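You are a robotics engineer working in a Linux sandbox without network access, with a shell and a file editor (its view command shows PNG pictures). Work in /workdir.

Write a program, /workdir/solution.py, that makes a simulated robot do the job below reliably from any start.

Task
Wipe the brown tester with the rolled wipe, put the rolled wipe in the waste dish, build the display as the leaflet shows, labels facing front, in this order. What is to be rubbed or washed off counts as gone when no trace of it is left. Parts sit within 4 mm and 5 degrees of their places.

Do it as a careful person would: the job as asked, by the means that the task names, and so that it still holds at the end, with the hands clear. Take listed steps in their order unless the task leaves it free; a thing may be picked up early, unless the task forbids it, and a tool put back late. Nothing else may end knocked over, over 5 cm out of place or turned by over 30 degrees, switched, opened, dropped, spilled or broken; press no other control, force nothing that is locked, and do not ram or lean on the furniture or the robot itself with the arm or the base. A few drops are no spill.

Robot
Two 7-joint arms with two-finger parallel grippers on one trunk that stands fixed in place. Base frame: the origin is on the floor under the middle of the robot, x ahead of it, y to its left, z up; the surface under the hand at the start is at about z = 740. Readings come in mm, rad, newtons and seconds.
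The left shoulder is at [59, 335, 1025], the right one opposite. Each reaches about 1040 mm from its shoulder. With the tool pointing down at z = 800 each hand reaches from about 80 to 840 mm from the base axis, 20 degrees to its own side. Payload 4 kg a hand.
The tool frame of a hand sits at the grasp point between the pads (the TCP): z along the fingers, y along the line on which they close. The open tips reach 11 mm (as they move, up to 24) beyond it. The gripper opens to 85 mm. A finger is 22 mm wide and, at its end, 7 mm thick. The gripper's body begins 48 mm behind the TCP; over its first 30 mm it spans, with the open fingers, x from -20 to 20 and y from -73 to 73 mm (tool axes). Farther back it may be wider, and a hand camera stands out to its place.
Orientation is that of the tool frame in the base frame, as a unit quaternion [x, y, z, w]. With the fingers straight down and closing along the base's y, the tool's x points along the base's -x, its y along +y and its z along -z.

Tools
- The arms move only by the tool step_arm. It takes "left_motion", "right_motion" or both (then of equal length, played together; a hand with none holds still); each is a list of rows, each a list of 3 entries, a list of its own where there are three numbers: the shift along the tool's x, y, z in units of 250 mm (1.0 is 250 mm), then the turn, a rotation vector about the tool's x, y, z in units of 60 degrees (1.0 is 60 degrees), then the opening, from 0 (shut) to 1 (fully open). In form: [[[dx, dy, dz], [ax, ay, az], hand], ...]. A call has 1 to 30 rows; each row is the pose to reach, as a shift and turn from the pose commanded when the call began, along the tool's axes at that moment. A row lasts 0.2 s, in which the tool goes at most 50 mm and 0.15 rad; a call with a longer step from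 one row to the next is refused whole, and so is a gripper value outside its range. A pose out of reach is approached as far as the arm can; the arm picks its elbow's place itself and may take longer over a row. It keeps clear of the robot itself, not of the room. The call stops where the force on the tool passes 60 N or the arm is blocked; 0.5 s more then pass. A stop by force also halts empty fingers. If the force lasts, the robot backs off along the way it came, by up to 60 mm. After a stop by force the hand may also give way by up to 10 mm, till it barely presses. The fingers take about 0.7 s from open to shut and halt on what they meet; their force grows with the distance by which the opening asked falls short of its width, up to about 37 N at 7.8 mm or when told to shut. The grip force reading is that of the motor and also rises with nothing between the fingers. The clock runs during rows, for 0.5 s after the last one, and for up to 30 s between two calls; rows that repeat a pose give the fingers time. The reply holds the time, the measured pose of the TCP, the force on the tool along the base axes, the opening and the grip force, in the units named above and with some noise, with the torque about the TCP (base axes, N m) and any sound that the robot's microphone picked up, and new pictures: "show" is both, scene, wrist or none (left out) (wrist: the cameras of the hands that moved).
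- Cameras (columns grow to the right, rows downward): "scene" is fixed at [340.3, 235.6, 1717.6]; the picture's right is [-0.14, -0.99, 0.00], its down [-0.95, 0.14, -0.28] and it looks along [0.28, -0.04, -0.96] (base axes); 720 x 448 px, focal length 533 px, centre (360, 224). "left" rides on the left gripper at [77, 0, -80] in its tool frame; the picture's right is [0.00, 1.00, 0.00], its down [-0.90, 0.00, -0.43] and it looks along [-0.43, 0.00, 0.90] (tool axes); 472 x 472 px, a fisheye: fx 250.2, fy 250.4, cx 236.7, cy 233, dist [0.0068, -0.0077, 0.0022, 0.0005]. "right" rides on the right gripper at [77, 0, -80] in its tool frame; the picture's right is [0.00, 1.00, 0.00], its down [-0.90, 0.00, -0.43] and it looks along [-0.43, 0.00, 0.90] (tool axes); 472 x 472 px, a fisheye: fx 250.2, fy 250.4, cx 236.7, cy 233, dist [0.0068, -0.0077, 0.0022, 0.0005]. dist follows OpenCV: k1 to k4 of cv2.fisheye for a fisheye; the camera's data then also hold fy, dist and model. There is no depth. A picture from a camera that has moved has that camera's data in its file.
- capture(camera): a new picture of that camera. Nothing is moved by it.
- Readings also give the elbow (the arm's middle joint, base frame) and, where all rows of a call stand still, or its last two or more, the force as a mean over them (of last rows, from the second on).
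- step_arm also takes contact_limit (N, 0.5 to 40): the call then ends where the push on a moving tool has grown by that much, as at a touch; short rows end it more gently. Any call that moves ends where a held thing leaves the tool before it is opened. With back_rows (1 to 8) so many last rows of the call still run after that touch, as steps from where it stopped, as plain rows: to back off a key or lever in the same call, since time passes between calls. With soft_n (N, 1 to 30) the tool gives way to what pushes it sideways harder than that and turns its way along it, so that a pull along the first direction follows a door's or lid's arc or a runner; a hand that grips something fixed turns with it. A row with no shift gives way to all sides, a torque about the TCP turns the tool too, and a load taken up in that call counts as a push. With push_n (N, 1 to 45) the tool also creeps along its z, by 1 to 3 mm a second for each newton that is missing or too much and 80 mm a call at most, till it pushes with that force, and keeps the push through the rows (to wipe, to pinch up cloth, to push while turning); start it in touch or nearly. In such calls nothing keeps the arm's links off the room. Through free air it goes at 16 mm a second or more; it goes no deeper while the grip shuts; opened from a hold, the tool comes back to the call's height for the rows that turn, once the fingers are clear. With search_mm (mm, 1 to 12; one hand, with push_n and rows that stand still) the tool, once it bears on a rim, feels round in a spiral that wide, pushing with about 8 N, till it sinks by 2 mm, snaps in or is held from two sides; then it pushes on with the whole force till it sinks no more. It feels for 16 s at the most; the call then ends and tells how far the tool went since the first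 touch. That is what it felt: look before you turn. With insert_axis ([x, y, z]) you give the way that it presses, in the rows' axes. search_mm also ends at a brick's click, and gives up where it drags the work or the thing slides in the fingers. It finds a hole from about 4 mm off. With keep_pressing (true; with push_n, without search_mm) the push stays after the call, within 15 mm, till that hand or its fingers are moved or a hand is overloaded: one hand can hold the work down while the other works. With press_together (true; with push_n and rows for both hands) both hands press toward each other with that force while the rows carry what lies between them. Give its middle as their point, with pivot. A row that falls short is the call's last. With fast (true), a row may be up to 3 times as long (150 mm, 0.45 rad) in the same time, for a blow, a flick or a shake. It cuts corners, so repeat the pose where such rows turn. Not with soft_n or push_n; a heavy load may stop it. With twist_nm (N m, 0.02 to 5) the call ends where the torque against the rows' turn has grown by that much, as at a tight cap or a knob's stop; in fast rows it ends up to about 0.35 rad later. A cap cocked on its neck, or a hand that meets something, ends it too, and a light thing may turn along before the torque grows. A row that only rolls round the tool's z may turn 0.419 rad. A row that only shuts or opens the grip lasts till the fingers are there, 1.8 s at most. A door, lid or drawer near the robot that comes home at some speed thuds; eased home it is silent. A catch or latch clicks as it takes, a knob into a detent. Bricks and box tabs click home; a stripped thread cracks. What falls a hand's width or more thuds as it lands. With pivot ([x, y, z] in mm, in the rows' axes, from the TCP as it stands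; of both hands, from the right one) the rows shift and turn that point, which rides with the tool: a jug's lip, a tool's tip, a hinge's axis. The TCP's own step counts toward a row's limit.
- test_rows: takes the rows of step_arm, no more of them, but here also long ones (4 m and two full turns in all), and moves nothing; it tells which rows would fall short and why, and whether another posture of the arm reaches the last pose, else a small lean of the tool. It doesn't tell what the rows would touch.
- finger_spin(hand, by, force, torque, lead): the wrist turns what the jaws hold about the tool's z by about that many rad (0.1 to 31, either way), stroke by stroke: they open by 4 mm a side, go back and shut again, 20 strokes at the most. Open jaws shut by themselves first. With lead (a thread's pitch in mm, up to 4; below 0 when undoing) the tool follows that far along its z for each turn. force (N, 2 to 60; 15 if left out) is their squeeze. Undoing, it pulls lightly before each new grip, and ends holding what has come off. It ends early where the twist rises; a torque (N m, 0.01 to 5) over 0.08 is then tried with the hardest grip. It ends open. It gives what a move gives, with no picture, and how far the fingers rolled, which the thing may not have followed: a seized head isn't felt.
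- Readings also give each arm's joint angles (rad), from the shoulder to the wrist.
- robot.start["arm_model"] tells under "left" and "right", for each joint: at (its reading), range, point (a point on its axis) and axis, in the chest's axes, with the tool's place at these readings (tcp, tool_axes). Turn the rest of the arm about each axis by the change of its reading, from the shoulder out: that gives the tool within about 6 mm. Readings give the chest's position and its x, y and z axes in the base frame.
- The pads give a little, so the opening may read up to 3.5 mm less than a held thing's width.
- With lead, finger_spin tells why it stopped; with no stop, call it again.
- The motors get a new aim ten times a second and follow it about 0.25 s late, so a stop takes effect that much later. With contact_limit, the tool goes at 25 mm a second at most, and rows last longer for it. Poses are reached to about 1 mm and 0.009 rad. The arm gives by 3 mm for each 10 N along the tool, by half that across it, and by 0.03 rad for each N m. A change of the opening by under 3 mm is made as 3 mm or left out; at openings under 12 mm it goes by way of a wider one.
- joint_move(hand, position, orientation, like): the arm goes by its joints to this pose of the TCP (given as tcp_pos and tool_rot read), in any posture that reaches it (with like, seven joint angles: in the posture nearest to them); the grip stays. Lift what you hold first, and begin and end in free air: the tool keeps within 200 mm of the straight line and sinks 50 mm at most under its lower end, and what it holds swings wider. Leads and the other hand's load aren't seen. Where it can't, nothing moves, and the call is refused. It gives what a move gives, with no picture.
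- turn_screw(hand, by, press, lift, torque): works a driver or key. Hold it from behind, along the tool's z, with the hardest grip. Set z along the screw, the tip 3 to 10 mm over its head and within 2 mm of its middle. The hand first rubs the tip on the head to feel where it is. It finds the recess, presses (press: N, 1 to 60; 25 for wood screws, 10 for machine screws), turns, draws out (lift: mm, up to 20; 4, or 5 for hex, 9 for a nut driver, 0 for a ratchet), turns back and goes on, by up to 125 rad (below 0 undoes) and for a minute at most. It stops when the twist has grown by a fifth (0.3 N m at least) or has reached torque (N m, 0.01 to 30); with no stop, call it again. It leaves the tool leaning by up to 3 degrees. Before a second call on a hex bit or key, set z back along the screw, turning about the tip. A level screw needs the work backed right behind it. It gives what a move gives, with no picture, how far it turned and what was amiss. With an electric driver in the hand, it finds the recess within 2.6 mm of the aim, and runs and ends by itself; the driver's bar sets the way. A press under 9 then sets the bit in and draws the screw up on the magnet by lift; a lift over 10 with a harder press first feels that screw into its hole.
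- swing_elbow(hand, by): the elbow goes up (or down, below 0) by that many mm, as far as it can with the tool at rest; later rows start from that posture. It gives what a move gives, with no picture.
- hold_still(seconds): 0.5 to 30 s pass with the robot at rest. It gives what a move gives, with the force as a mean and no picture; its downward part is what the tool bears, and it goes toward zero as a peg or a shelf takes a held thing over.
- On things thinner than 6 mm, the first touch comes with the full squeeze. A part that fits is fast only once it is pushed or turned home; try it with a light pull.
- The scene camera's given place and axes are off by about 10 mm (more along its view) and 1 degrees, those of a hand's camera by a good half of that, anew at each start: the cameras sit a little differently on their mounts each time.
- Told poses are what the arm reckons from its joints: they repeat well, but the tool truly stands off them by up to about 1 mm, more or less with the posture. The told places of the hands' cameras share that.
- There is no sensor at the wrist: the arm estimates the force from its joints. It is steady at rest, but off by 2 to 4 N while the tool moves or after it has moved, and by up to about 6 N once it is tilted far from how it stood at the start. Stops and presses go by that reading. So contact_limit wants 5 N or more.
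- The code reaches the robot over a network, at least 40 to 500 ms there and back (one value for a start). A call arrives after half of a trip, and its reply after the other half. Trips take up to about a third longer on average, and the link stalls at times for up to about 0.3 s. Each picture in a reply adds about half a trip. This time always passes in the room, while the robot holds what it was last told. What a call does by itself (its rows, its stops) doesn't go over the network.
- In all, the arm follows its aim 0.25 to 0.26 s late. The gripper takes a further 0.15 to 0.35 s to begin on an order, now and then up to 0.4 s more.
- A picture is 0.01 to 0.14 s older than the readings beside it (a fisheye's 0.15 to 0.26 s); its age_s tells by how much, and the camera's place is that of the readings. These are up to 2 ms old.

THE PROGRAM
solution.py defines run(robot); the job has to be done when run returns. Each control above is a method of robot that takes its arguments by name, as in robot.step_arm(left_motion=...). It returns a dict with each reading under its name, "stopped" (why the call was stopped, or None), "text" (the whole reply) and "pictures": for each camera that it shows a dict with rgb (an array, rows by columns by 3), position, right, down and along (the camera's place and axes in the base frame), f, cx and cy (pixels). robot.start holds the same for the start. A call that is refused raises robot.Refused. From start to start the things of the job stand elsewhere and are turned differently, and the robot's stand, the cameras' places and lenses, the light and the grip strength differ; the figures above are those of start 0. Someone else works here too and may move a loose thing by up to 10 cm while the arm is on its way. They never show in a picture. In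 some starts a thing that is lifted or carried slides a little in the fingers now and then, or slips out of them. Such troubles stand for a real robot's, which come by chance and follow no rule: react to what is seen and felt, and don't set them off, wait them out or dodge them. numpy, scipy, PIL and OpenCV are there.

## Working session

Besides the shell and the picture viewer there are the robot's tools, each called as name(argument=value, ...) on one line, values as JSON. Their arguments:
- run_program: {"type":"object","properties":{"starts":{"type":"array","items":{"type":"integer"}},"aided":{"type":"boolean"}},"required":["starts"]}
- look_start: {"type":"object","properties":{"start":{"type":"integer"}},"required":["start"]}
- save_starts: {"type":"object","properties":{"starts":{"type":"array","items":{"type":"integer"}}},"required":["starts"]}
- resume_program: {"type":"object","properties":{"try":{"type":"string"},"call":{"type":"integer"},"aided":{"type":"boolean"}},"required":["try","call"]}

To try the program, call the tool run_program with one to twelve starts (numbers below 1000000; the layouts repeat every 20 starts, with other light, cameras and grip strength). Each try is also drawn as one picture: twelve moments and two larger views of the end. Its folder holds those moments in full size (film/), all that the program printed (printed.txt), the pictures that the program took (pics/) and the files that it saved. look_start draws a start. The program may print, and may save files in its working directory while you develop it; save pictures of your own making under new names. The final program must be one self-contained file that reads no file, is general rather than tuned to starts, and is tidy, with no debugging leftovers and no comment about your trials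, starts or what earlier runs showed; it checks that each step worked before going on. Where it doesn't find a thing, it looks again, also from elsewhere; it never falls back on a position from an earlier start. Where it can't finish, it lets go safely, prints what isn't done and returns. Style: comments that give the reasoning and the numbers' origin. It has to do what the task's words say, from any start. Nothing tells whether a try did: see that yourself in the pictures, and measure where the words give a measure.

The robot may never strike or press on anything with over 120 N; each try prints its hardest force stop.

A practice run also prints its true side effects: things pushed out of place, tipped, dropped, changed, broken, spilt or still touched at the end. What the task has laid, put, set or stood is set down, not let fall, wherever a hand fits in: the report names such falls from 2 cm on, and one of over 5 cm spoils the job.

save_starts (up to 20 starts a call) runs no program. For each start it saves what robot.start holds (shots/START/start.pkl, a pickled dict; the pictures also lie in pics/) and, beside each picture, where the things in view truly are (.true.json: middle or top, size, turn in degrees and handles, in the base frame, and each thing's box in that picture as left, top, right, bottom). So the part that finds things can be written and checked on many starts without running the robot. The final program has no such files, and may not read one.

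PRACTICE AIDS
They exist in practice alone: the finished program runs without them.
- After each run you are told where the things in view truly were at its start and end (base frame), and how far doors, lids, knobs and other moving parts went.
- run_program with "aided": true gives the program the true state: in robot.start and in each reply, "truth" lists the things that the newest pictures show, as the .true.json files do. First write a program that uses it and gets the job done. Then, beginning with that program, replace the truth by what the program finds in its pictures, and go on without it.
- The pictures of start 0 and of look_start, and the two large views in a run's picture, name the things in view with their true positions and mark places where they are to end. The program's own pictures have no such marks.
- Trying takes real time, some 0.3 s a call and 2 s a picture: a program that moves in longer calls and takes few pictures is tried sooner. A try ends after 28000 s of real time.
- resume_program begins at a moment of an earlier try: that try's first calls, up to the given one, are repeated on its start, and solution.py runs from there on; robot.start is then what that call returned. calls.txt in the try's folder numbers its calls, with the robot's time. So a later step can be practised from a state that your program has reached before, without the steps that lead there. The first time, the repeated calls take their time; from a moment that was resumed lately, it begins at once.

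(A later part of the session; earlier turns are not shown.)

```bash
cd /workdir; ls; wc -l src/*.py; cat mk.sh; cat lg.sh
```

```text
__pycache__
ba.py
crop.py
dev.py
dry.py
exp.py
exp_wipe.py
fake.py
geo.py
kin.py
lg.sh
lib0.py
lib1.py
mk.sh
mos.py
pics
runs
shots
solution.py
src
start0
t1.py
t10.py
t11.py
t12.py
t13.py
t14.py
t15.py
t16.py
t17.py
t18.py
t19.py
t2.py
t3.py
t4.py
t5.py
t6.py
t7.py
t8.py
t9.py
tr.py
v
  132 src/a_geometry.py
  155 src/b_shapes.py
  192 src/c_vision.py
  293 src/d_motion.py
  231 src/e_finder.py
  199 src/f_job.py
   73 src/z_debug.py
 1275 total
#!/bin/bash
# mk.sh [final] : joins src into solution.py
cd /workdir; if [ "$1" = final ]; then cat src/[a-h]_*.py > solution.py; else cat src/[a-h]_*.py src/z_debug.py $@ > solution.py; fi; python3 -m py_compile solution.py && wc -l solution.py
#!/bin/bash
# lg.sh run : the main events of a log
grep -E "PLAN|DROPPED|joint_move|GAUGE|INSPECT|EXC|TRUTH|contact_limit|REFUSED|FIND_AGAIN|READ_LABEL|refit|stopped|END|reach|click|thud" /workdir/runs/$1/log.txt | sed -E "s/stopped in row ([0-9]+) .*as was asked.*/touch\1/; s/\{'contact_limit': ([0-9]+)\}/cl\1/; s/ q\[[^]]*\]//; s/ +/ /g; s/^ ?[0-9.]+ //" | cut -c1-${2:-170}
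```

```bash
cd /workdir; cat src/a_geometry.py src/b_shapes.py
```

```text
import colorsys
import contextlib
import functools
import itertools

import cv2
import numpy as np
from scipy import ndimage
from scipy.optimize import least_squares
from scipy.spatial.transform import Rotation

# ---------------------------------------------------------------------------
# Geometry. Lengths are in mm, angles in degrees unless named otherwise.
# ---------------------------------------------------------------------------

X, Y, Z = np.eye(3)
FLAT = X + Y  # multiplying by this drops a vector's height


def unit(v):
    return v / (np.linalg.norm(v, axis=-1, keepdims=True) + 1e-12)


def turn(axis, degrees):
    return spin(np.radians(degrees) * np.asarray(axis, float))


def spin(rotation_vector):
    return Rotation.from_rotvec(rotation_vector).as_matrix()


def rotation_vector(matrix):
    return Rotation.from_matrix(matrix).as_rotvec()


def azimuth(v):
    return np.degrees(np.arctan2(v[..., 1], v[..., 0]))


def wrap(degrees, period=360):
    return (degrees + period / 2) % period - period / 2


class Pose:
    """A rigid frame: origin p, and axes as the columns of R."""

    def __init__(self, p=(0, 0, 0), R=np.eye(3)):
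        self.p, self.R = np.array(p, float), R

    def __mul__(self, other):
        return Pose(self.at(other.p), self.R @ other.R)

    def __add__(self, shift):
        return Pose(self.p + shift, self.R)

    def inverse(self):
        return Pose(-self.p @ self.R, self.R.T)

    def at(self, points):
        return np.asarray(points, float) @ self.R.T + self.p

    def local(self, points):
        return (np.asarray(points, float) - self.p) @ self.R

    def nudged(self, d):
        """Shifted by d[:3] and turned by d[3:] (rad), both in its own axes."""
        return self * Pose(d[:3], spin(d[3:]))

    def offset(self, other):
        """The nudge that leads from this pose to the other."""
        return np.r_[self.local(other.p), rotation_vector(self.R.T @ other.R)]

    def turned(self, R, about=None):
        about = self.p if about is None else about
        return Pose(about + R @ (self.p - about), R @ self.R)

    def toward(self, other, share):
        return self.nudged(self.offset(other) * share)

    @property
    def yaw(self):
        return azimuth(self.R[:, 0])

    @property
    def tilt(self):
        return np.degrees(np.arccos(np.clip(self.R[2, 2], -1, 1)))


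def standing(x, y, z, yaw):
    return Pose((x, y, z), turn(Z, yaw))


def box(x, y, z):
    """A box from three ranges; a single number r stands for -r to r."""
    return np.array([(-r, r) if np.isscalar(r) else r for r in (x, y, z)], float).T


def in_sight(eye, points, solids):
    """Which points no solid hides from the eye. A solid is a pose with its boxes."""
    free = np.ones(len(points), bool)
    for pose, boxes in solids:
        origin = pose.local(eye)
        ray = pose.local(points) - origin + 1e-9
        for low, high in boxes:
            a, b = (low - origin) / ray, (high - origin) / ray
            enter, leave = np.minimum(a, b).max(-1), np.maximum(a, b).min(-1)
            free &= (enter > leave) | (enter < 0) | (enter > 1)
    return free


def skin_points(boxes, spacing=15):
    """Points all over the boxes' faces."""
    parts = []
    for low, high in boxes:
        ticks = [np.linspace(a, b, max(round((b - a) / spacing), 1) + 1) for a, b in zip(low, high)]
        grid = np.stack(np.meshgrid(*ticks), -1).reshape(-1, 3)
        parts.append(grid[((grid == low) | (grid == high)).any(1)])
    return np.concatenate(parts)


def clearance(poses, points, solids, enough=40):
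    """For each pose, how near the points that ride on it come to any solid."""
    cloud = np.stack([pose.at(points) for pose in poses])
    gaps = np.full(len(poses), float(enough))
    for pose, boxes in solids:
        corners = pose.at(skin_points([(np.min(boxes, (0, 1)), np.max(boxes, (0, 1)))], np.inf))
        near = ((cloud > corners.min(0) - enough) & (cloud < corners.max(0) + enough)).all(-1)
        local = pose.local(cloud[near])
        for low, high in boxes:
            distance = np.linalg.norm(local - np.clip(local, low, high), axis=1)
            np.minimum.at(gaps, near.nonzero()[0], distance)
    return gaps


# ---------------------------------------------------------------------------
# The shapes of the things, measured in calibrated pictures. Each has its
# origin under its middle, z up, its width along x and its front toward -y.
# ---------------------------------------------------------------------------

def along_loop(corners, spacing):
    """Points, tangents and outward normals along an anticlockwise polygon."""
    parts = []
    for a, b in zip(corners, np.roll(corners, -1, 0)):
        count = int(np.linalg.norm(b - a) / spacing + 0.4)
        tangent = unit(b - a)
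        parts += [(a + (b - a) * (k + 0.5) / count, tangent, tangent[::-1] * (1, -1)) for k in range(count)]
    return np.array(parts).transpose(1, 0, 2)


def rim(x, y, z, width, depth, corner=0, hole=False, spacing=5):
    """The straight sides of a level rectangle, less its rounded corners."""
    half = np.array([width, depth]) / 2
    points, tangents, outward = along_loop(half * [(-1, -1), (1, -1), (1, 1), (-1, 1)], spacing)
    straight = np.abs(points * tangents).sum(1) < np.abs(tangents) @ half - corner
    flat = np.stack([points + (x, y), tangents, -outward if hole else outward])[:, straight]
    edges = np.pad(flat, ((0, 0), (0, 0), (0, 1)))
    edges[0, :, 2] = z
    return edges


class Rims:
    """A thing that is known by the rims of its level faces."""

    def __init__(self, rims, boxes, shade, hiders=()):
        self.edges, self.boxes, self.shade, self.hiders = np.concatenate(rims, 1), boxes, shade, hiders

    def outline(self, eye):
        return self.edges

    def level_edges(self):
        return self.edges[0, ::2], self.edges[2, ::2]


class Plate:
    """A flat part, from its outline (x, z) and its thickness.

    A dark part (one with a `shade`) shows best by its silhouette. Bare wood has the
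    colour of what lies behind it, and shows by the creases between its faces too.
    """

    def __init__(self, corners, thickness, boxes, shade):
        self.thickness, self.boxes, self.shade, self.hiders = thickness, boxes, shade, ()
        edges = np.insert(along_loop(np.array(corners, float), 4), 1, 0, axis=2)
        self.edges = edges[:, edges[0, :, 2] > 1]  # holders and slots hide the lower edge

    def outline(self, eye):
        points, tangents, outward = self.edges
        parts = []
        for face in (Y, -Y):
            edge = points + face * self.thickness / 2
            wide, narrow = (eye - edge) @ face > 0, ((eye - edge) * outward).sum(1) > 0
            shows = wide | narrow if self.shade is None else wide != narrow
            parts.append(np.stack([edge, tangents, outward + face])[:, shows])
        return np.concatenate(parts, 1)

    def level_edges(self):
        top = self.edges[0, self.edges[2, :, 2] > 0.99]
        top = top[(top[:, 2, None] == top[:, 2]).sum(1) > 2][::2]  # not the floors of notches
        sides = np.repeat([Y, -Y], len(top), 0)
        return np.tile(top, (2, 1)) + sides * self.thickness / 2, sides


class Oval:
    """A bottle: rows of height, half width and half depth of its oval sections."""

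    def __init__(self, rows, squareness, boxes, shade=None):
        self.rows, self.power, self.boxes, self.shade, self.hiders = np.array(rows, float), squareness, boxes, shade, ()
        self.height = self.rows[-1, 0]
        levels = np.unique(np.r_[self.rows[:, 0], np.arange(2, self.height, 3)])
        self.skin = self.surface(levels[:, None], np.arange(0, 360, 7.5))
        around = np.roll(self.skin, -1, 1) - np.roll(self.skin, 1, 1)
        self.normals = unit(np.cross(around, np.gradient(self.skin, axis=0)))
        self.normals[0], self.normals[-1] = -Z, Z

    def halves(self, z):
        return [np.interp(z, self.rows[:, 0], self.rows[:, k]) for k in (1, 2)]

    def surface(self, z, degrees):
        (a, b), c, s = self.halves(z), np.cos(np.radians(degrees)), np.sin(np.radians(degrees))
        radius = (np.abs(c) ** self.power + np.abs(s) ** self.power) ** (-1 / self.power)
        return np.stack(np.broadcast_arrays(a * radius * c, b * radius * s, z), -1)

    def outline(self, eye):
        """The outline runs where the skin turns away from the eye."""
        facing = (unit(eye - self.skin) * self.normals).sum(-1)
        grid = np.concatenate([self.skin, self.normals, facing[..., None]], -1)
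        pairs = np.concatenate([np.stack([grid, np.roll(grid, 1, 1)]).reshape(2, -1, 7),
                                np.stack([grid[:-1], grid[1:]]).reshape(2, -1, 7)], 1)
        a, b = pairs[:, pairs[0, :, 6] * pairs[1, :, 6] < 0]
        crossing = a + (b - a) * (a[:, 6] / (a[:, 6] - b[:, 6]))[:, None]
        points, normals = crossing[:, :3], crossing[:, 3:6]
        ahead = points[:, None] + unit(eye - points)[:, None] * np.arange(4, 130, 5)[:, None]
        width, depth = self.halves(ahead[..., 2])
        inside = np.abs(ahead[..., 0] / width) ** self.power + np.abs(ahead[..., 1] / depth) ** self.power < 0.9
        clear = ~(inside & (ahead[..., 2] > 0) & (ahead[..., 2] < self.height)).any(1)
        return np.stack([points, unit(np.cross(normals, eye - points)), normals])[:, clear]

    def level_edges(self):
        ring = self.surface(self.height - 4, np.arange(0, 360, 10))
        return ring, np.cross(np.roll(ring, -1, 0) - np.roll(ring, 1, 0), Z)


def hand_boxes(opening):
    """The hand's bulk in tool axes; the fingers swing forward as they shut."""
    g = opening / 2
    tip = 24 - 13 * (g / 42.5) ** 2.5
    finger = [((g, g + 9), 11, (tip - 12, tip)), ((g, g + 15), 11, (tip - 38, tip - 12)),
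              ((g, g + 18), 14, (tip - 45, tip - 33)), ((min(g, 8 + g / 2), g + 32), 20, (-48, tip - 42))]
    return ([box(x, sorted((s * y[0], s * y[1])), z) for y, x, z in finger for s in (1, -1)]
            + [box(20, 64 + g / 4, (-100, -48)), box(40, 42, (-150, -98))])


# Behind the palm: the wrist, the hand camera, the plug opposite to it, and the arm's own camera.
WRIST_BOXES = [box(46, 46, (-350, -150)), box((40, 101), 20, (-130, -79)), box((-58, -28), 20, (-123, -83)),
               box((40, 86), 45, (-182, -132))]


@functools.lru_cache(None)
def hand_points(opening):
    return np.concatenate([skin_points(hand_boxes(opening)), skin_points(WRIST_BOXES, 25)])


DECK, STEP = 21, 46  # heights of the base's deck and of its back row's step
SLOT_X = 108
POCKETS = {"pink": (-64, 24), "teal": (0, 24), "orange": (64, 24), "brown": (-45, -24), "grey": (45, -24)}
RED, GREEN, BLUE = np.eye(3)

# The base's lit wood is redder than the table and than its own shaded hollows.
BASE = Rims([rim(0, 0, DECK, 248, 144, 5), rim(0, 24, STEP, 196.2, 46, 5)]
            + [rim(s * SLOT_X, 0, DECK, 7.1, 126, 1, True, 4) for s in (1, -1)]
            + [rim(x, y, *((STEP, 55.6, 38.5) if y > 0 else (DECK, 64.2, 40.3)), 6, True) for x, y in POCKETS.values()],
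            [box(124, 72, (0, DECK)), box(98, (1, 47), (0, STEP))], RED,
            hiders=[box(97.5, (1.5, 46.5), (0, STEP - 0.5))])

TALL = Oval([(0, 22, 14.2), (4, 24.3, 16.1), (20, 24.8, 16.6), (75, 24.9, 16.3), (88, 23.4, 15.5), (100, 19.9, 13.4),
             (110, 16.6, 11.2), (118, 15.2, 10), (134, 14.4, 9.6), (141, 14.1, 9.5), (144, 12.8, 8.2)], 2.5,
            [box(25, 16.5, (0, 100)), box(20, 13.5, (100, 116)), box(15, 11, (116, 144))])
SHORT = Oval([(0, 26.6, 15.6), (4, 28.8, 16.8), (20, 28.9, 16.4), (35, 28, 15.7), (50, 26.4, 14.8), (63, 25.2, 14.2),
              (75, 26.4, 15), (85, 27.5, 16), (100, 27, 15.4), (108, 25.7, 14.9), (113, 22.2, 12.2), (116, 12, 6)], 2.5,
             [box(29, 17, (0, 116))])
CHEEK = Plate([(-62, 0), (62, 0), (62, 125), (54.5, 125), (54.5, 99), (49.5, 99), (49.5, 125), (35, 125),
               (-30, 45), (-49.5, 45), (-49.5, 25), (-54.5, 25), (-54.5, 45), (-62, 45)], 6,
              [box((-62, -30), 3, (0, 45)), box((-30, 2), 3, (0, 85)), box((2, 62), 3, (0, 125))], None)
HEADER = Plate([(-122, 0), (122, 0), (122, 115), (-122, 115)], 4, [box(122, 2, (0, 115))], -RED)
RAIL = Plate([(-122, 0), (122, 0), (122, 32), (-122, 32)], 4, [box(122, 2, (0, 32))], -RED)
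DISH = Rims([rim(0, 0, 26.5, 159, 68.5, 12)], [box(80, 35, (0, 28))], None)
WIPE = Rims([rim(0, 0, 10, 105, 25, 0, spacing=3)], [box(53, 14, (0, 20))], BLUE)
```

```bash
cd /workdir; cat src/c_vision.py src/d_motion.py
```

```text
# ---------------------------------------------------------------------------
# Vision: known shapes are fitted to the edges in the hand cameras' pictures.
# ---------------------------------------------------------------------------

class View:
    """One picture of a hand camera. `mounts` holds each camera's correction."""

    def __init__(self, hand, picture, solids, mounts):
        self.hand, self.lens, self.solids, self.mounts = hand, picture, solids, mounts
        self.image = cv2.GaussianBlur(picture["rgb"].astype(np.float32), (0, 0), 0.7)
        axes = np.array([picture[k] for k in ("right", "down", "along")], float).T
        self.told = Pose(picture["position"], Rotation.from_matrix(axes).as_matrix())

    @property
    def camera(self):
        return self.told * self.mounts[self.hand]

    def project(self, points):
        """OpenCV's fisheye model."""
        c, lens = self.camera.local(points), self.lens
        radius = np.hypot(c[..., 0], c[..., 1]) + 1e-9
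        angle = np.arctan2(radius, c[..., 2])
        bent = angle * np.polyval([*lens["dist"][::-1], 1], np.minimum(angle, 1.3) ** 2)
        return c[..., :2] * (bent / radius)[..., None] * (lens["f"], lens["fy"]) + (lens["cx"], lens["cy"])

    def colours(self, pixels):
        flat = pixels.reshape(len(pixels), -1, 2).astype(np.float32)
        seen = cv2.remap(self.image, flat, None, cv2.INTER_LINEAR, borderMode=cv2.BORDER_REPLICATE)
        return seen.reshape(*pixels.shape[:-1], 3)

    def sees(self, points, solids=()):
        """Which points lie in the lit disc (radius 255 px) with nothing in between."""
        pixels = self.project(points) - 236
        free = (np.abs(pixels).max(-1) < 230) & (np.linalg.norm(pixels, axis=-1) < 245)
        free[free] = in_sight(self.camera.p, points[free], [*self.solids, *solids])
        return free


def contrast(before, after, shade):
    """Edge strength: the change of colour, relative to the brightness there.

    Where the shape's colour tells which way the change must go (`shade`, from
    outside to inside), edges that go the other way don't count.
    """
    step = before - after
    size = np.linalg.norm(step, axis=-1) / 1.7 if shade is None else np.maximum(step @ shade, 0)
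    return size, size / ((before + after).mean(-1) / 2 + 20)


def edge_offsets(view, pixels, normals, shade, window):
    """Distance in px to the likeliest edge along each normal, and its credit (0 to 1)."""
    steps = np.arange(-2 * window - 2, 2 * window + 2.1, 0.5)
    along = normals[:, ::-1] * (1, -1)
    grid = (pixels[:, None, None] + steps[:, None, None] * normals[:, None, None]
            + np.array([-1.5, 0, 1.5])[:, None] * along[:, None, None])
    line = view.colours(grid).mean(2)
    size, strength = contrast(line[:, :-2], line[:, 2:], shade)
    left, middle, right = size[:, :-2], size[:, 1:-1], size[:, 2:]
    place = steps[2:-2] + 0.25 * (right - left) / np.maximum(2 * middle - left - right, 1e-3)
    # Grain gives strengths of about 0.015, faint real edges about 0.05.
    credit = strength[:, 1:-1] ** 2 / (strength[:, 1:-1] ** 2 + 0.05 ** 2)
    credit *= (middle >= left) & (middle > right)
    best = (credit * np.exp(-0.5 * np.minimum(place / window, 9) ** 2)).argmax(1)
    rows = np.arange(len(best))
    return place[rows, best], credit[rows, best]


def measure(shape, pose, view, solids, window):
    """For each visible outline point: its edge's offset, credit and slope by the pose."""
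    points, tangents, outward = shape.outline(pose.local(view.camera.p))
    seen = view.sees(pose.at(points), [*solids, (pose, shape.hiders)])
    if not seen.any():
        return np.zeros(0), np.zeros(0), np.zeros((0, 6))
    points, tangents, outward = points[seen], tangents[seen], outward[seen]
    pixels = view.project(pose.at(points))
    slopes = (view.project(pose.at(points[:, None] + 0.1 * np.eye(3))) - pixels[:, None]) / 0.1
    normals = unit(np.einsum("ni,nij->nj", tangents, slopes))[:, ::-1] * (1, -1)
    pull = np.einsum("nij,nj->ni", slopes, normals)
    sign = np.where((pull * outward).sum(1) < 0, -1, 1)[:, None]
    offsets, credit = edge_offsets(view, pixels, normals * sign, shape.shade, window)
    return offsets, credit, np.hstack([pull, np.cross(points, pull)]) * sign


class Fit:
    """A shape's pose, refined on the pictures' edges within a given spread.

    `spread` is how far each of the six coordinates may differ from the guess
    (mm, then degrees; about the shape's own axes). `support` is the share of
    the visible outline that lies on an edge, `count` the number of its points.
    """

    def __init__(self, shape, guess, views, spread, solids=(), windows=(4, 3, 2, 1.5, 1, 1)):
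        prior = np.diag(np.r_[spread[:3], np.radians(spread[3:])] ** -2.0)
        self.pose = guess
        for window in windows:
            found = [measure(shape, self.pose, view, solids, window) for view in views]
            offsets, credit, slopes = (np.concatenate(part) for part in zip(*found))
            step = np.zeros(6)
            for _ in range(4):
                misses = offsets - slopes @ step
                weights = credit / (1 + (2 * misses / window) ** 2) / window ** 2
                self.information = slopes.T @ (slopes * weights[:, None])
                step = np.linalg.solve(self.information + prior,
                                       slopes.T @ (weights * offsets) - prior @ guess.offset(self.pose))
            self.pose = self.pose.nudged(step)
        self.count = len(offsets)
        self.support = (credit * np.exp(-0.5 * misses ** 2)).sum() / max(self.count, 1)


def search(shape, views, centre, reach, yaws, keep, solids=(), cell=2.0):
    """The `keep` best upright poses within `reach` (x, y) of centre, with their scores.

    The pictures are laid onto the planes of the shape's level edges. There an
    edge looks the same from everywhere, so the evidence of all pictures can be
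    added up and the shape's edges slid over it.
    """
    points, outward = shape.level_edges()
    rim = int(np.linalg.norm(points[:, :2], axis=1).max() / cell) + 2
    nx, ny = (int(r / cell) for r in reach)
    xs, ys = (c + cell * np.arange(-n - rim, n + rim + 1) for c, n in zip(centre, (nx, ny)))
    bins = 24
    evidence = {}
    for height in np.unique(points[:, 2]):
        plane = np.stack(np.broadcast_arrays(xs[:, None], ys, centre[2] + height), -1)
        total, looks = np.zeros((bins, len(xs), len(ys)), np.float32), 1.0
        for view in views:
            seen = view.sees(plane[::4, ::4], solids).repeat(4, 0).repeat(4, 1)[:len(xs), :len(ys)]
            if seen.any():
                laid = cv2.GaussianBlur(view.colours(view.project(plane)), (0, 0), 0.6)
                gx, gy = (np.gradient(laid, axis=k) / (laid.mean(-1, keepdims=True) + 20) for k in (0, 1))
                mix = np.eye(3) / 1.7 if shape.shade is None else -np.array([shape.shade]).T
                gx, gy = (gx @ mix).astype(np.float32), (gy @ mix).astype(np.float32)
                energy = (gx ** 2 + gy ** 2).sum(-1) + 1e-9
                credit = seen * energy / (energy + 0.05 ** 2)
                for k, a in enumerate(np.arange(bins) * 2 * np.pi / bins):
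                    part = gx * np.float32(np.cos(a)) + gy * np.float32(np.sin(a))
                    part = part if shape.shade is None else np.maximum(part, 0)
                    total[k] += credit * (((part ** 2).sum(-1) / energy) ** 4 - 0.15)
                looks = looks + seen
        evidence[height] = total / np.float32(looks)
    scores = np.zeros((len(yaws), 2 * nx + 1, 2 * ny + 1), np.float32)
    for score, yaw in zip(scores, yaws):
        cells = np.round(points @ turn(Z, yaw).T / cell).astype(int) + rim
        facing = np.round((azimuth(outward) + yaw) * bins / 360).astype(int) % bins
        for (i, j, _), k, height in zip(cells, facing, points[:, 2]):
            score += evidence[height][k, i:i + 2 * nx + 1, j:j + 2 * ny + 1]
    best = scores.max(0) / len(points)
    peaks = np.argwhere(best == ndimage.maximum_filter(best, int(20 / cell) | 1))
    peaks = sorted(map(tuple, peaks), key=lambda ij: -best[ij])[:keep]
    return [(standing(xs[i + rim], ys[j + rim], centre[2], yaws[scores[:, i, j].argmax()]), best[i, j])
            for i, j in peaks]


def calibrate(views, guess):
    """How one camera sits on its hand, and where that arm sees the base.

    Each picture of the base tells where the camera was relative to it. With
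    the hand turned several ways, only one mount makes all of them agree.
    """
    sightings = []
    for view in views:
        start = search(BASE, [view], guess.p, (26, 26), guess.yaw + np.arange(-4, 5), 1)[0][0]
        fit = Fit(BASE, start, [view], (10, 10, 10, 2, 2, 2))
        if fit.count > 350 and fit.support > 0.6:
            # The arm's own reckoning is off by some tenths of a mm with each posture.
            noise = np.linalg.inv(fit.information) + np.diag([0.2, 0.2, 0.2, 0.0005, 0.0005, 0.0005]) ** 2
            sightings.append((view.told, view.camera.inverse() * fit.pose, np.linalg.inv(np.linalg.cholesky(noise))))

    def unpack(d):
        return Pose().nudged(d[:6]), guess.nudged(np.r_[d[6:8], 0, 0, 0, d[8]])

    def misses(d):
        mount, base = unpack(d)
        errors = [weight @ base.offset(told * mount * seen) for told, seen, weight in sightings]
        return np.concatenate([*errors, d[:6] / [8, 8, 8, 0.02, 0.02, 0.02], d[6:] / 100])

    solved = least_squares(misses, np.zeros(9), loss="soft_l1", f_scale=2, x_scale="jac")
    return *unpack(solved.x), len(sightings)


def skin_colour(shape, pose, view, heights, angles, solids):
    """The mean colour of a patch of a bottle, and how well the picture shows it (0 to 1)."""
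    z, a = np.array(heights, float)[:, None], np.array(angles, float)
    points = shape.surface(z, a)
    normals = unit(np.cross(shape.surface(z, a + 1) - points, points - shape.surface(z - 1, a)))
    eye = pose.local(view.camera.p) - points
    facing = (unit(eye) * normals).sum(-1) * view.sees(pose.at(points), solids)
    sharpness = np.clip(facing * 250 / np.linalg.norm(eye, axis=-1), 0, 1) * (facing > 0.2)
    weights = sharpness[..., None] + 1e-9
    return (view.colours(view.project(pose.at(points))) * weights).sum((0, 1)) / weights.sum(), sharpness.mean()


# ---------------------------------------------------------------------------
# Motion. Link lengths, shoulders and joint limits are those of arm_model.
# ---------------------------------------------------------------------------

UPPER_ARM, FOREARM, HAND_LENGTH = 420.8, 314.4, 309.5
FULL_STRETCH = UPPER_ARM + FOREARM - 6
JOINT_LIMITS = np.array([3.054, 2.199, 3.054, 2.53, 3.054, 2.042, 3.054])
CAMERA_AT = np.array([77.0, 0, -80])
DOWN = np.diag([1.0, -1, -1])  # fingers down, camera on the +x side
TABLE, TRAY = 740, 748  # the tray and the parts' board are 8 mm thick


class Trouble(Exception):
    """A step went wrong in a way that another try may mend."""


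class NoWay(Trouble):
    """No free way leads to a pose."""


class Moved(Trouble):
    """A thing is not where it was."""

    def __init__(self, thing):
        super().__init__(f"the {thing.name} is not where it was")
        self.thing = thing


class Dropped(Moved):
    """A thing has slipped out of the fingers."""


class Thing:
    """Something on the table. `spread` is how freely it stands (see Fit)."""

    def __init__(self, name, shape, pose, spread):
        self.name, self.shape, self.pose, self.spread = name, shape, pose, spread
        self.views = []  # the pictures that show it where it now is
        self.least_support = 0.32  # one close picture gives 0.4 to 0.8 on the thing, under 0.3 beside it
        self.facing = 0  # for a tester: the evidence that its label is on its -y side


class Arm:
    """One arm. All poses are in a frame common to both: as told, plus `bias`."""

    def __init__(self, name, readings):
        self.name, self.side = name, 1 if name == "left" else -1
        self.shoulder = np.array([60, 335.4 * self.side, 1024.7])
        self.bias = np.zeros(3)
        self.load = self.hold = self.grip = None  # the thing in the fingers, its pose in tool axes, the grip
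        self.read(readings)
        self.aim, self.opening = self.pose, 85

    def read(self, reply):
        def own(reading):
            return np.array(reply[f"{self.name}_{reading}"], float)

        self.pose = Pose(own("tcp_pos") + self.bias, Rotation.from_quat(own("tool_rot")).as_matrix())
        self.joints, self.elbow, self.gap = own("joint angles"), own("elbow"), float(own("opening"))
        self.force = own("ft_force")
        if self.load:
            self.load.pose = self.pose * self.hold

    def motion(self, offsets):
        """Rows for step_arm, in its units of 250 mm, 60 degrees and the full opening."""
        return {f"{self.name}_motion": [[(d[:3] / 250).tolist(), (d[3:] / np.radians(60)).tolist(),
                                         float(self.opening / 85)] for d in offsets]}

    def solids(self):
        """The hand with the wrist, and the forearm."""
        forearm = self.pose.at((0, 0, -HAND_LENGTH)) - self.elbow
        along = Rotation.align_vectors([forearm], [Z])[0].as_matrix()
        return [(self.pose, hand_boxes(self.gap) + WRIST_BOXES), (Pose(self.elbow, along), [box(55, 55, (-50, 360))])]

    def bulk(self):
        """Points on the hand and on its load, in tool axes."""
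        if self.load:
            return np.concatenate([hand_points(round(self.gap)), self.hold.at(skin_points(self.load.shape.boxes))])
        return hand_points(self.opening)

    def outward(self, point):
        return unit((point - self.shoulder) * FLAT)

    def leaning(self, point, camera_turn, lean):
        """Fingers down at a point, with the wrist leaning back toward the shoulder."""
        outward = self.outward(point)
        return turn(np.cross(outward, Z), lean) @ turn(Z, azimuth(outward) + camera_turn) @ DOWN

    def stretch(self, pose):
        return np.linalg.norm(pose.p - HAND_LENGTH * pose.R[:, 2] - self.shoulder)

    def within_reach(self, pose):
        """The pose, leaned back about its TCP as far as the arm's length asks."""
        for _ in range(30):
            excess = self.stretch(pose) - FULL_STRETCH
            if excess < 0.3:
                break
            pose = pose.turned(turn(unit(np.cross(self.shoulder - pose.p, pose.R[:, 2])), excess / 5.4))
        return pose

    def postures(self, poses, flipped=False, swivel=33):
        """Joint angles for each pose. The robot holds its elbow about 33 degrees outward."""
        R = np.array([pose.R for pose in poses])
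        reach = np.array([pose.p for pose in poses]) - HAND_LENGTH * R[:, :, 2] - self.shoulder
        length, ahead = np.linalg.norm(reach, axis=1, keepdims=True), unit(reach)
        up = unit(Z - ahead[:, 2:] * ahead)
        out = np.cos(np.radians(swivel)) * up + self.side * np.sin(np.radians(swivel)) * np.cross(up, ahead)
        cosine = np.minimum((UPPER_ARM ** 2 - FOREARM ** 2 + length ** 2) / (2 * length * UPPER_ARM), 0.9999)
        upper = cosine * ahead + np.sqrt(1 - cosine ** 2) * out
        fore = unit(reach - UPPER_ARM * upper)
        hinge = unit(np.cross(upper, fore))

        def euler(M, sign):
            return [np.arctan2(sign * M[:, 1, 2], sign * M[:, 0, 2]), sign * np.arccos(np.clip(M[:, 2, 2], -1, 1)),
                    np.arctan2(sign * M[:, 2, 1], -sign * M[:, 2, 0])]

        shoulder = euler(np.stack([np.cross(hinge, upper), hinge, upper], 2), 1)
        wrist = euler(np.stack([np.cross(hinge, fore), hinge, fore], 1) @ R * (-1, -1, 1), -1 if flipped else 1)
        angles = np.stack([*shoulder, np.arccos((upper * fore).sum(1)), *wrist], 1)
        return angles * ((-1, 1, 1, 1, 1, 1, 1) if self.side > 0 else (1, 1, -1, 1, -1, 1, -1))

    def strain(self, poses, flipped=False, onward=False):
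        """0 for an easy pose, growing toward the joints' ends, infinite beyond them.

        With `onward` the poses are a way that starts from the joints as they stand.
        """
        angles = self.postures(poses, flipped)
        if onward:
            angles = np.unwrap(np.vstack([self.joints, angles]), axis=0)[1:]
        room = np.column_stack([JOINT_LIMITS[3:] - np.abs(angles[:, 3:]), np.abs(angles[:, 5])])
        stretch = np.array([self.stretch(pose) for pose in poses])
        cost = (np.maximum(1 - room / (0.4, 0.8, 0.3, 0.9, 0.7), 0) ** 2).sum(1)
        cost += np.maximum(1 - (FULL_STRETCH - stretch) / 30, 0) ** 2
        return np.where((room > (0.05, 0.2, 0.05, 0.2, 0.15)).all(1) & (stretch < FULL_STRETCH + 0.5), cost, np.inf)


def straight(start, end, step=25, angle=0.14):
    """Rows from one pose to another; a row may go 50 mm and 0.15 rad at most."""
    d = start.offset(end)
    count = int(max(np.linalg.norm(d[:3]) / step, np.linalg.norm(d[3:]) / angle)) + 1
    return [start.toward(end, (k + 1) / count) for k in range(count)]


def chain(poses, step=25):
    return [row for a, b in zip(poses, poses[1:]) for row in straight(a, b, step)]


def lean_and_yaw(R):
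    """Splits an orientation into the lean from straight down and the turn about the fingers."""
    lean = unit(np.cross(R[:, 2], Z)) * np.arccos(np.clip(-R[2, 2], -1, 1))
    return lean, azimuth((spin(lean).T @ R)[:, 0])


def routes(arm, start, goal):
    """Ways from start to goal, shortest first: up, perhaps back toward the robot, across, down."""
    (lean_a, yaw_a), (lean_b, yaw_b) = lean_and_yaw(start.R), lean_and_yaw(goal.R)
    # The last joint can't pass the place where the camera faces the shoulder.
    roll = np.degrees(arm.joints[6] - arm.postures([goal])[0, 6]) * arm.side
    sweep = roll + wrap(yaw_b - yaw_a - roll)
    plans = [[start.p, start.p, goal.p, goal.p]]
    for height in max(start.p[2], goal.p[2]) + np.array([0, 35, 70, 110, 150, 200]):
        a, b = start.p * FLAT + height * Z, goal.p * FLAT + height * Z
        for back_a, back_b in ((0, 0), (70, 0), (0, 70), (70, 70), (160, 160)):
            plans.append([start.p, a - back_a * X, b - back_b * X, goal.p])
    for first, a, b, last in sorted(plans, key=lambda plan: np.linalg.norm(np.diff(plan, axis=0), axis=1).sum()):
        count = int(max(np.linalg.norm(b - a) / 25, (abs(sweep) + np.degrees(np.linalg.norm(lean_b - lean_a))) / 8)) + 1
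        across = [Pose(a + (b - a) * k, spin(lean_a + (lean_b - lean_a) * k) @ turn(Z, yaw_a + sweep * k) @ DOWN)
                  for k in np.linspace(0, 1, count + 1)]
        rows = [start, *straight(start, across[0]), *across[1:], *straight(across[-1], goal)]
        yield chain([arm.within_reach(row) for row in rows], 45)


class Mover:
    """Moves the arms among the things that are known so far."""

    def __init__(self, robot):
        self.robot = robot
        self.left, self.right = self.arms = Arm("left", robot.start), Arm("right", robot.start)
        self.things = {}
        # The table with its trays, and the leaflet, which leans away from x = 835 on.
        self.room = [box((460, 1300), 1000, (0, TABLE)), box((830, 900), 1000, (0, 790)),
                     box((890, 1300), 1000, (0, 950))]

    def other(self, arm):
        return self.right if arm is self.left else self.left

    def solids(self, arm=None, skip=()):
        """The things, and the arm other than `arm`, as solids."""
        found = [(thing.pose, thing.shape.boxes) for thing in self.things.values() if thing not in skip]
        return found + self.other(arm).solids() if arm else found

    def gaps(self, arm, poses, skip=()):
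        return clearance(poses, arm.bulk(), [(Pose(), self.room), *self.solids(arm, [arm.load, *skip])])

    def call(self, control, **arguments):
        reply = getattr(self.robot, control)(**arguments)
        for arm in self.arms:
            arm.read(reply)
        for arm in self.arms:
            if arm.load and arm.gap < arm.grip.width / 2:
                thing, arm.load = arm.load, None
                for each in self.arms:
                    each.aim = each.pose
                raise Dropped(thing)
        return reply

    def play(self, paths, **options):
        """Plays rows of poses, one list for each arm. Returns whether a touch ended them."""
        count = max(map(len, paths.values()))
        paths = {arm: path + path[-1:] * (count - len(path)) for arm, path in paths.items()}
        done = 0
        while done < count:
            offsets = {arm: np.array([arm.aim.offset(row) for row in path[done:done + 30]])
                       for arm, path in paths.items()}
            # A call's turn is kept under half a circle, where a rotation vector would flip.
            size = min(np.cumprod(np.linalg.norm(d[:, 3:], axis=1) < 2.9).sum() for d in offsets.values())
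            motions = {key: rows for arm in paths for key, rows in arm.motion(offsets[arm][:size]).items()}
            reply = self.call("step_arm", **motions, **options)
            done += size
            for arm, path in paths.items():
                arm.aim = path[done - 1]
                short = np.abs(arm.aim.offset(arm.pose)) > (8, 8, 8, 0.1, 0.1, 0.1)
                if reply["stopped"] or short.any():
                    arm.aim = arm.pose
                if short.any() and not reply["stopped"] and not options:
                    raise Trouble(f"the {arm.name} arm fell short of its aim")
            if reply["stopped"]:
                if "as was asked" in reply["stopped"]:
                    return True
                if "left the tool" in reply["stopped"]:
                    self.call("hold_still", seconds=1.5)  # the fingers shut, which tells who lost the thing
                raise Trouble(reply["stopped"])
        return False

    def move(self, arm, pose, step=25, **options):
        return self.play({arm: straight(arm.aim, pose, step) + [pose]}, **options)

    def set_opening(self, arm, opening):
        arm.opening = opening
        self.play({arm: [arm.aim]})

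    def settle(self, arm, pose, step=25):
        """Goes to a pose and works off most of the mm or so by which the arm misses it."""
        for _ in range(3):
            self.move(arm, pose, step)
            if np.linalg.norm(arm.pose.at([0, 0, 60]) - pose.at([0, 0, 60])) < 0.6:
                break
            arm.aim = arm.aim.toward(arm.pose, 0.6)

    def route(self, arm, goal):
        """The shortest way that keeps 25 mm from everything, or else the roomiest."""
        ends = self.gaps(arm, [arm.aim, goal])
        best, least = None, np.inf
        for rows in routes(arm, arm.aim, goal):
            strain = arm.strain(rows, onward=True)
            strain = strain[np.isfinite(strain).argmax():]
            if np.isinf(strain).any():
                continue
            gaps = self.gaps(arm, rows)
            from_ends = np.linalg.norm([[row.p - end.p for end in (arm.aim, goal)] for row in rows], axis=2)
            wanted = np.minimum((ends + 0.12 * from_ends).min(1), 25)
            lack = np.maximum(wanted - gaps, 0) / np.maximum(wanted, 4)
            cost = lack.max() + 0.1 * lack.sum() + 0.25 * (strain.max() - strain[[0, -1]].max())
            if lack.max() < 0.65 and cost < least:
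                best, least = rows, cost
            if least < 0.1:
                break
        if best is None:
            raise NoWay(f"the {arm.name} arm has no free way to {goal.p.round()}")
        return best

    def travel(self, arm, goal):
        self.play({arm: self.route(arm, goal) + [goal]})

    def repose(self, arm, pose, flipped=False):
        """Goes to a pose by the joints, ending in the usual posture or with the wrist flipped."""
        self.call("joint_move", hand=arm.name, position=(pose.p - arm.bias).tolist(),
                  orientation=Rotation.from_matrix(pose.R).as_quat().tolist(),
                  like=arm.postures([pose], flipped)[0].tolist())
        arm.aim = pose

    def park(self, arm):
        """Out of the other arm's way, high over the table's front corner."""
        point = np.array([450, 520 * arm.side, 1010.0])
        pose = Pose(point, arm.leaning(point, 60 * arm.side, 0))
        if np.linalg.norm(arm.aim.p - point) > 30:
            self.travel(arm, pose)
            # Near the shoulder the first and third joints can wind up against each other.
            if np.abs(arm.joints - arm.postures([pose])[0]).max() > 1.2:
                with contextlib.suppress(self.robot.Refused):
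                    self.repose(arm, pose)
```

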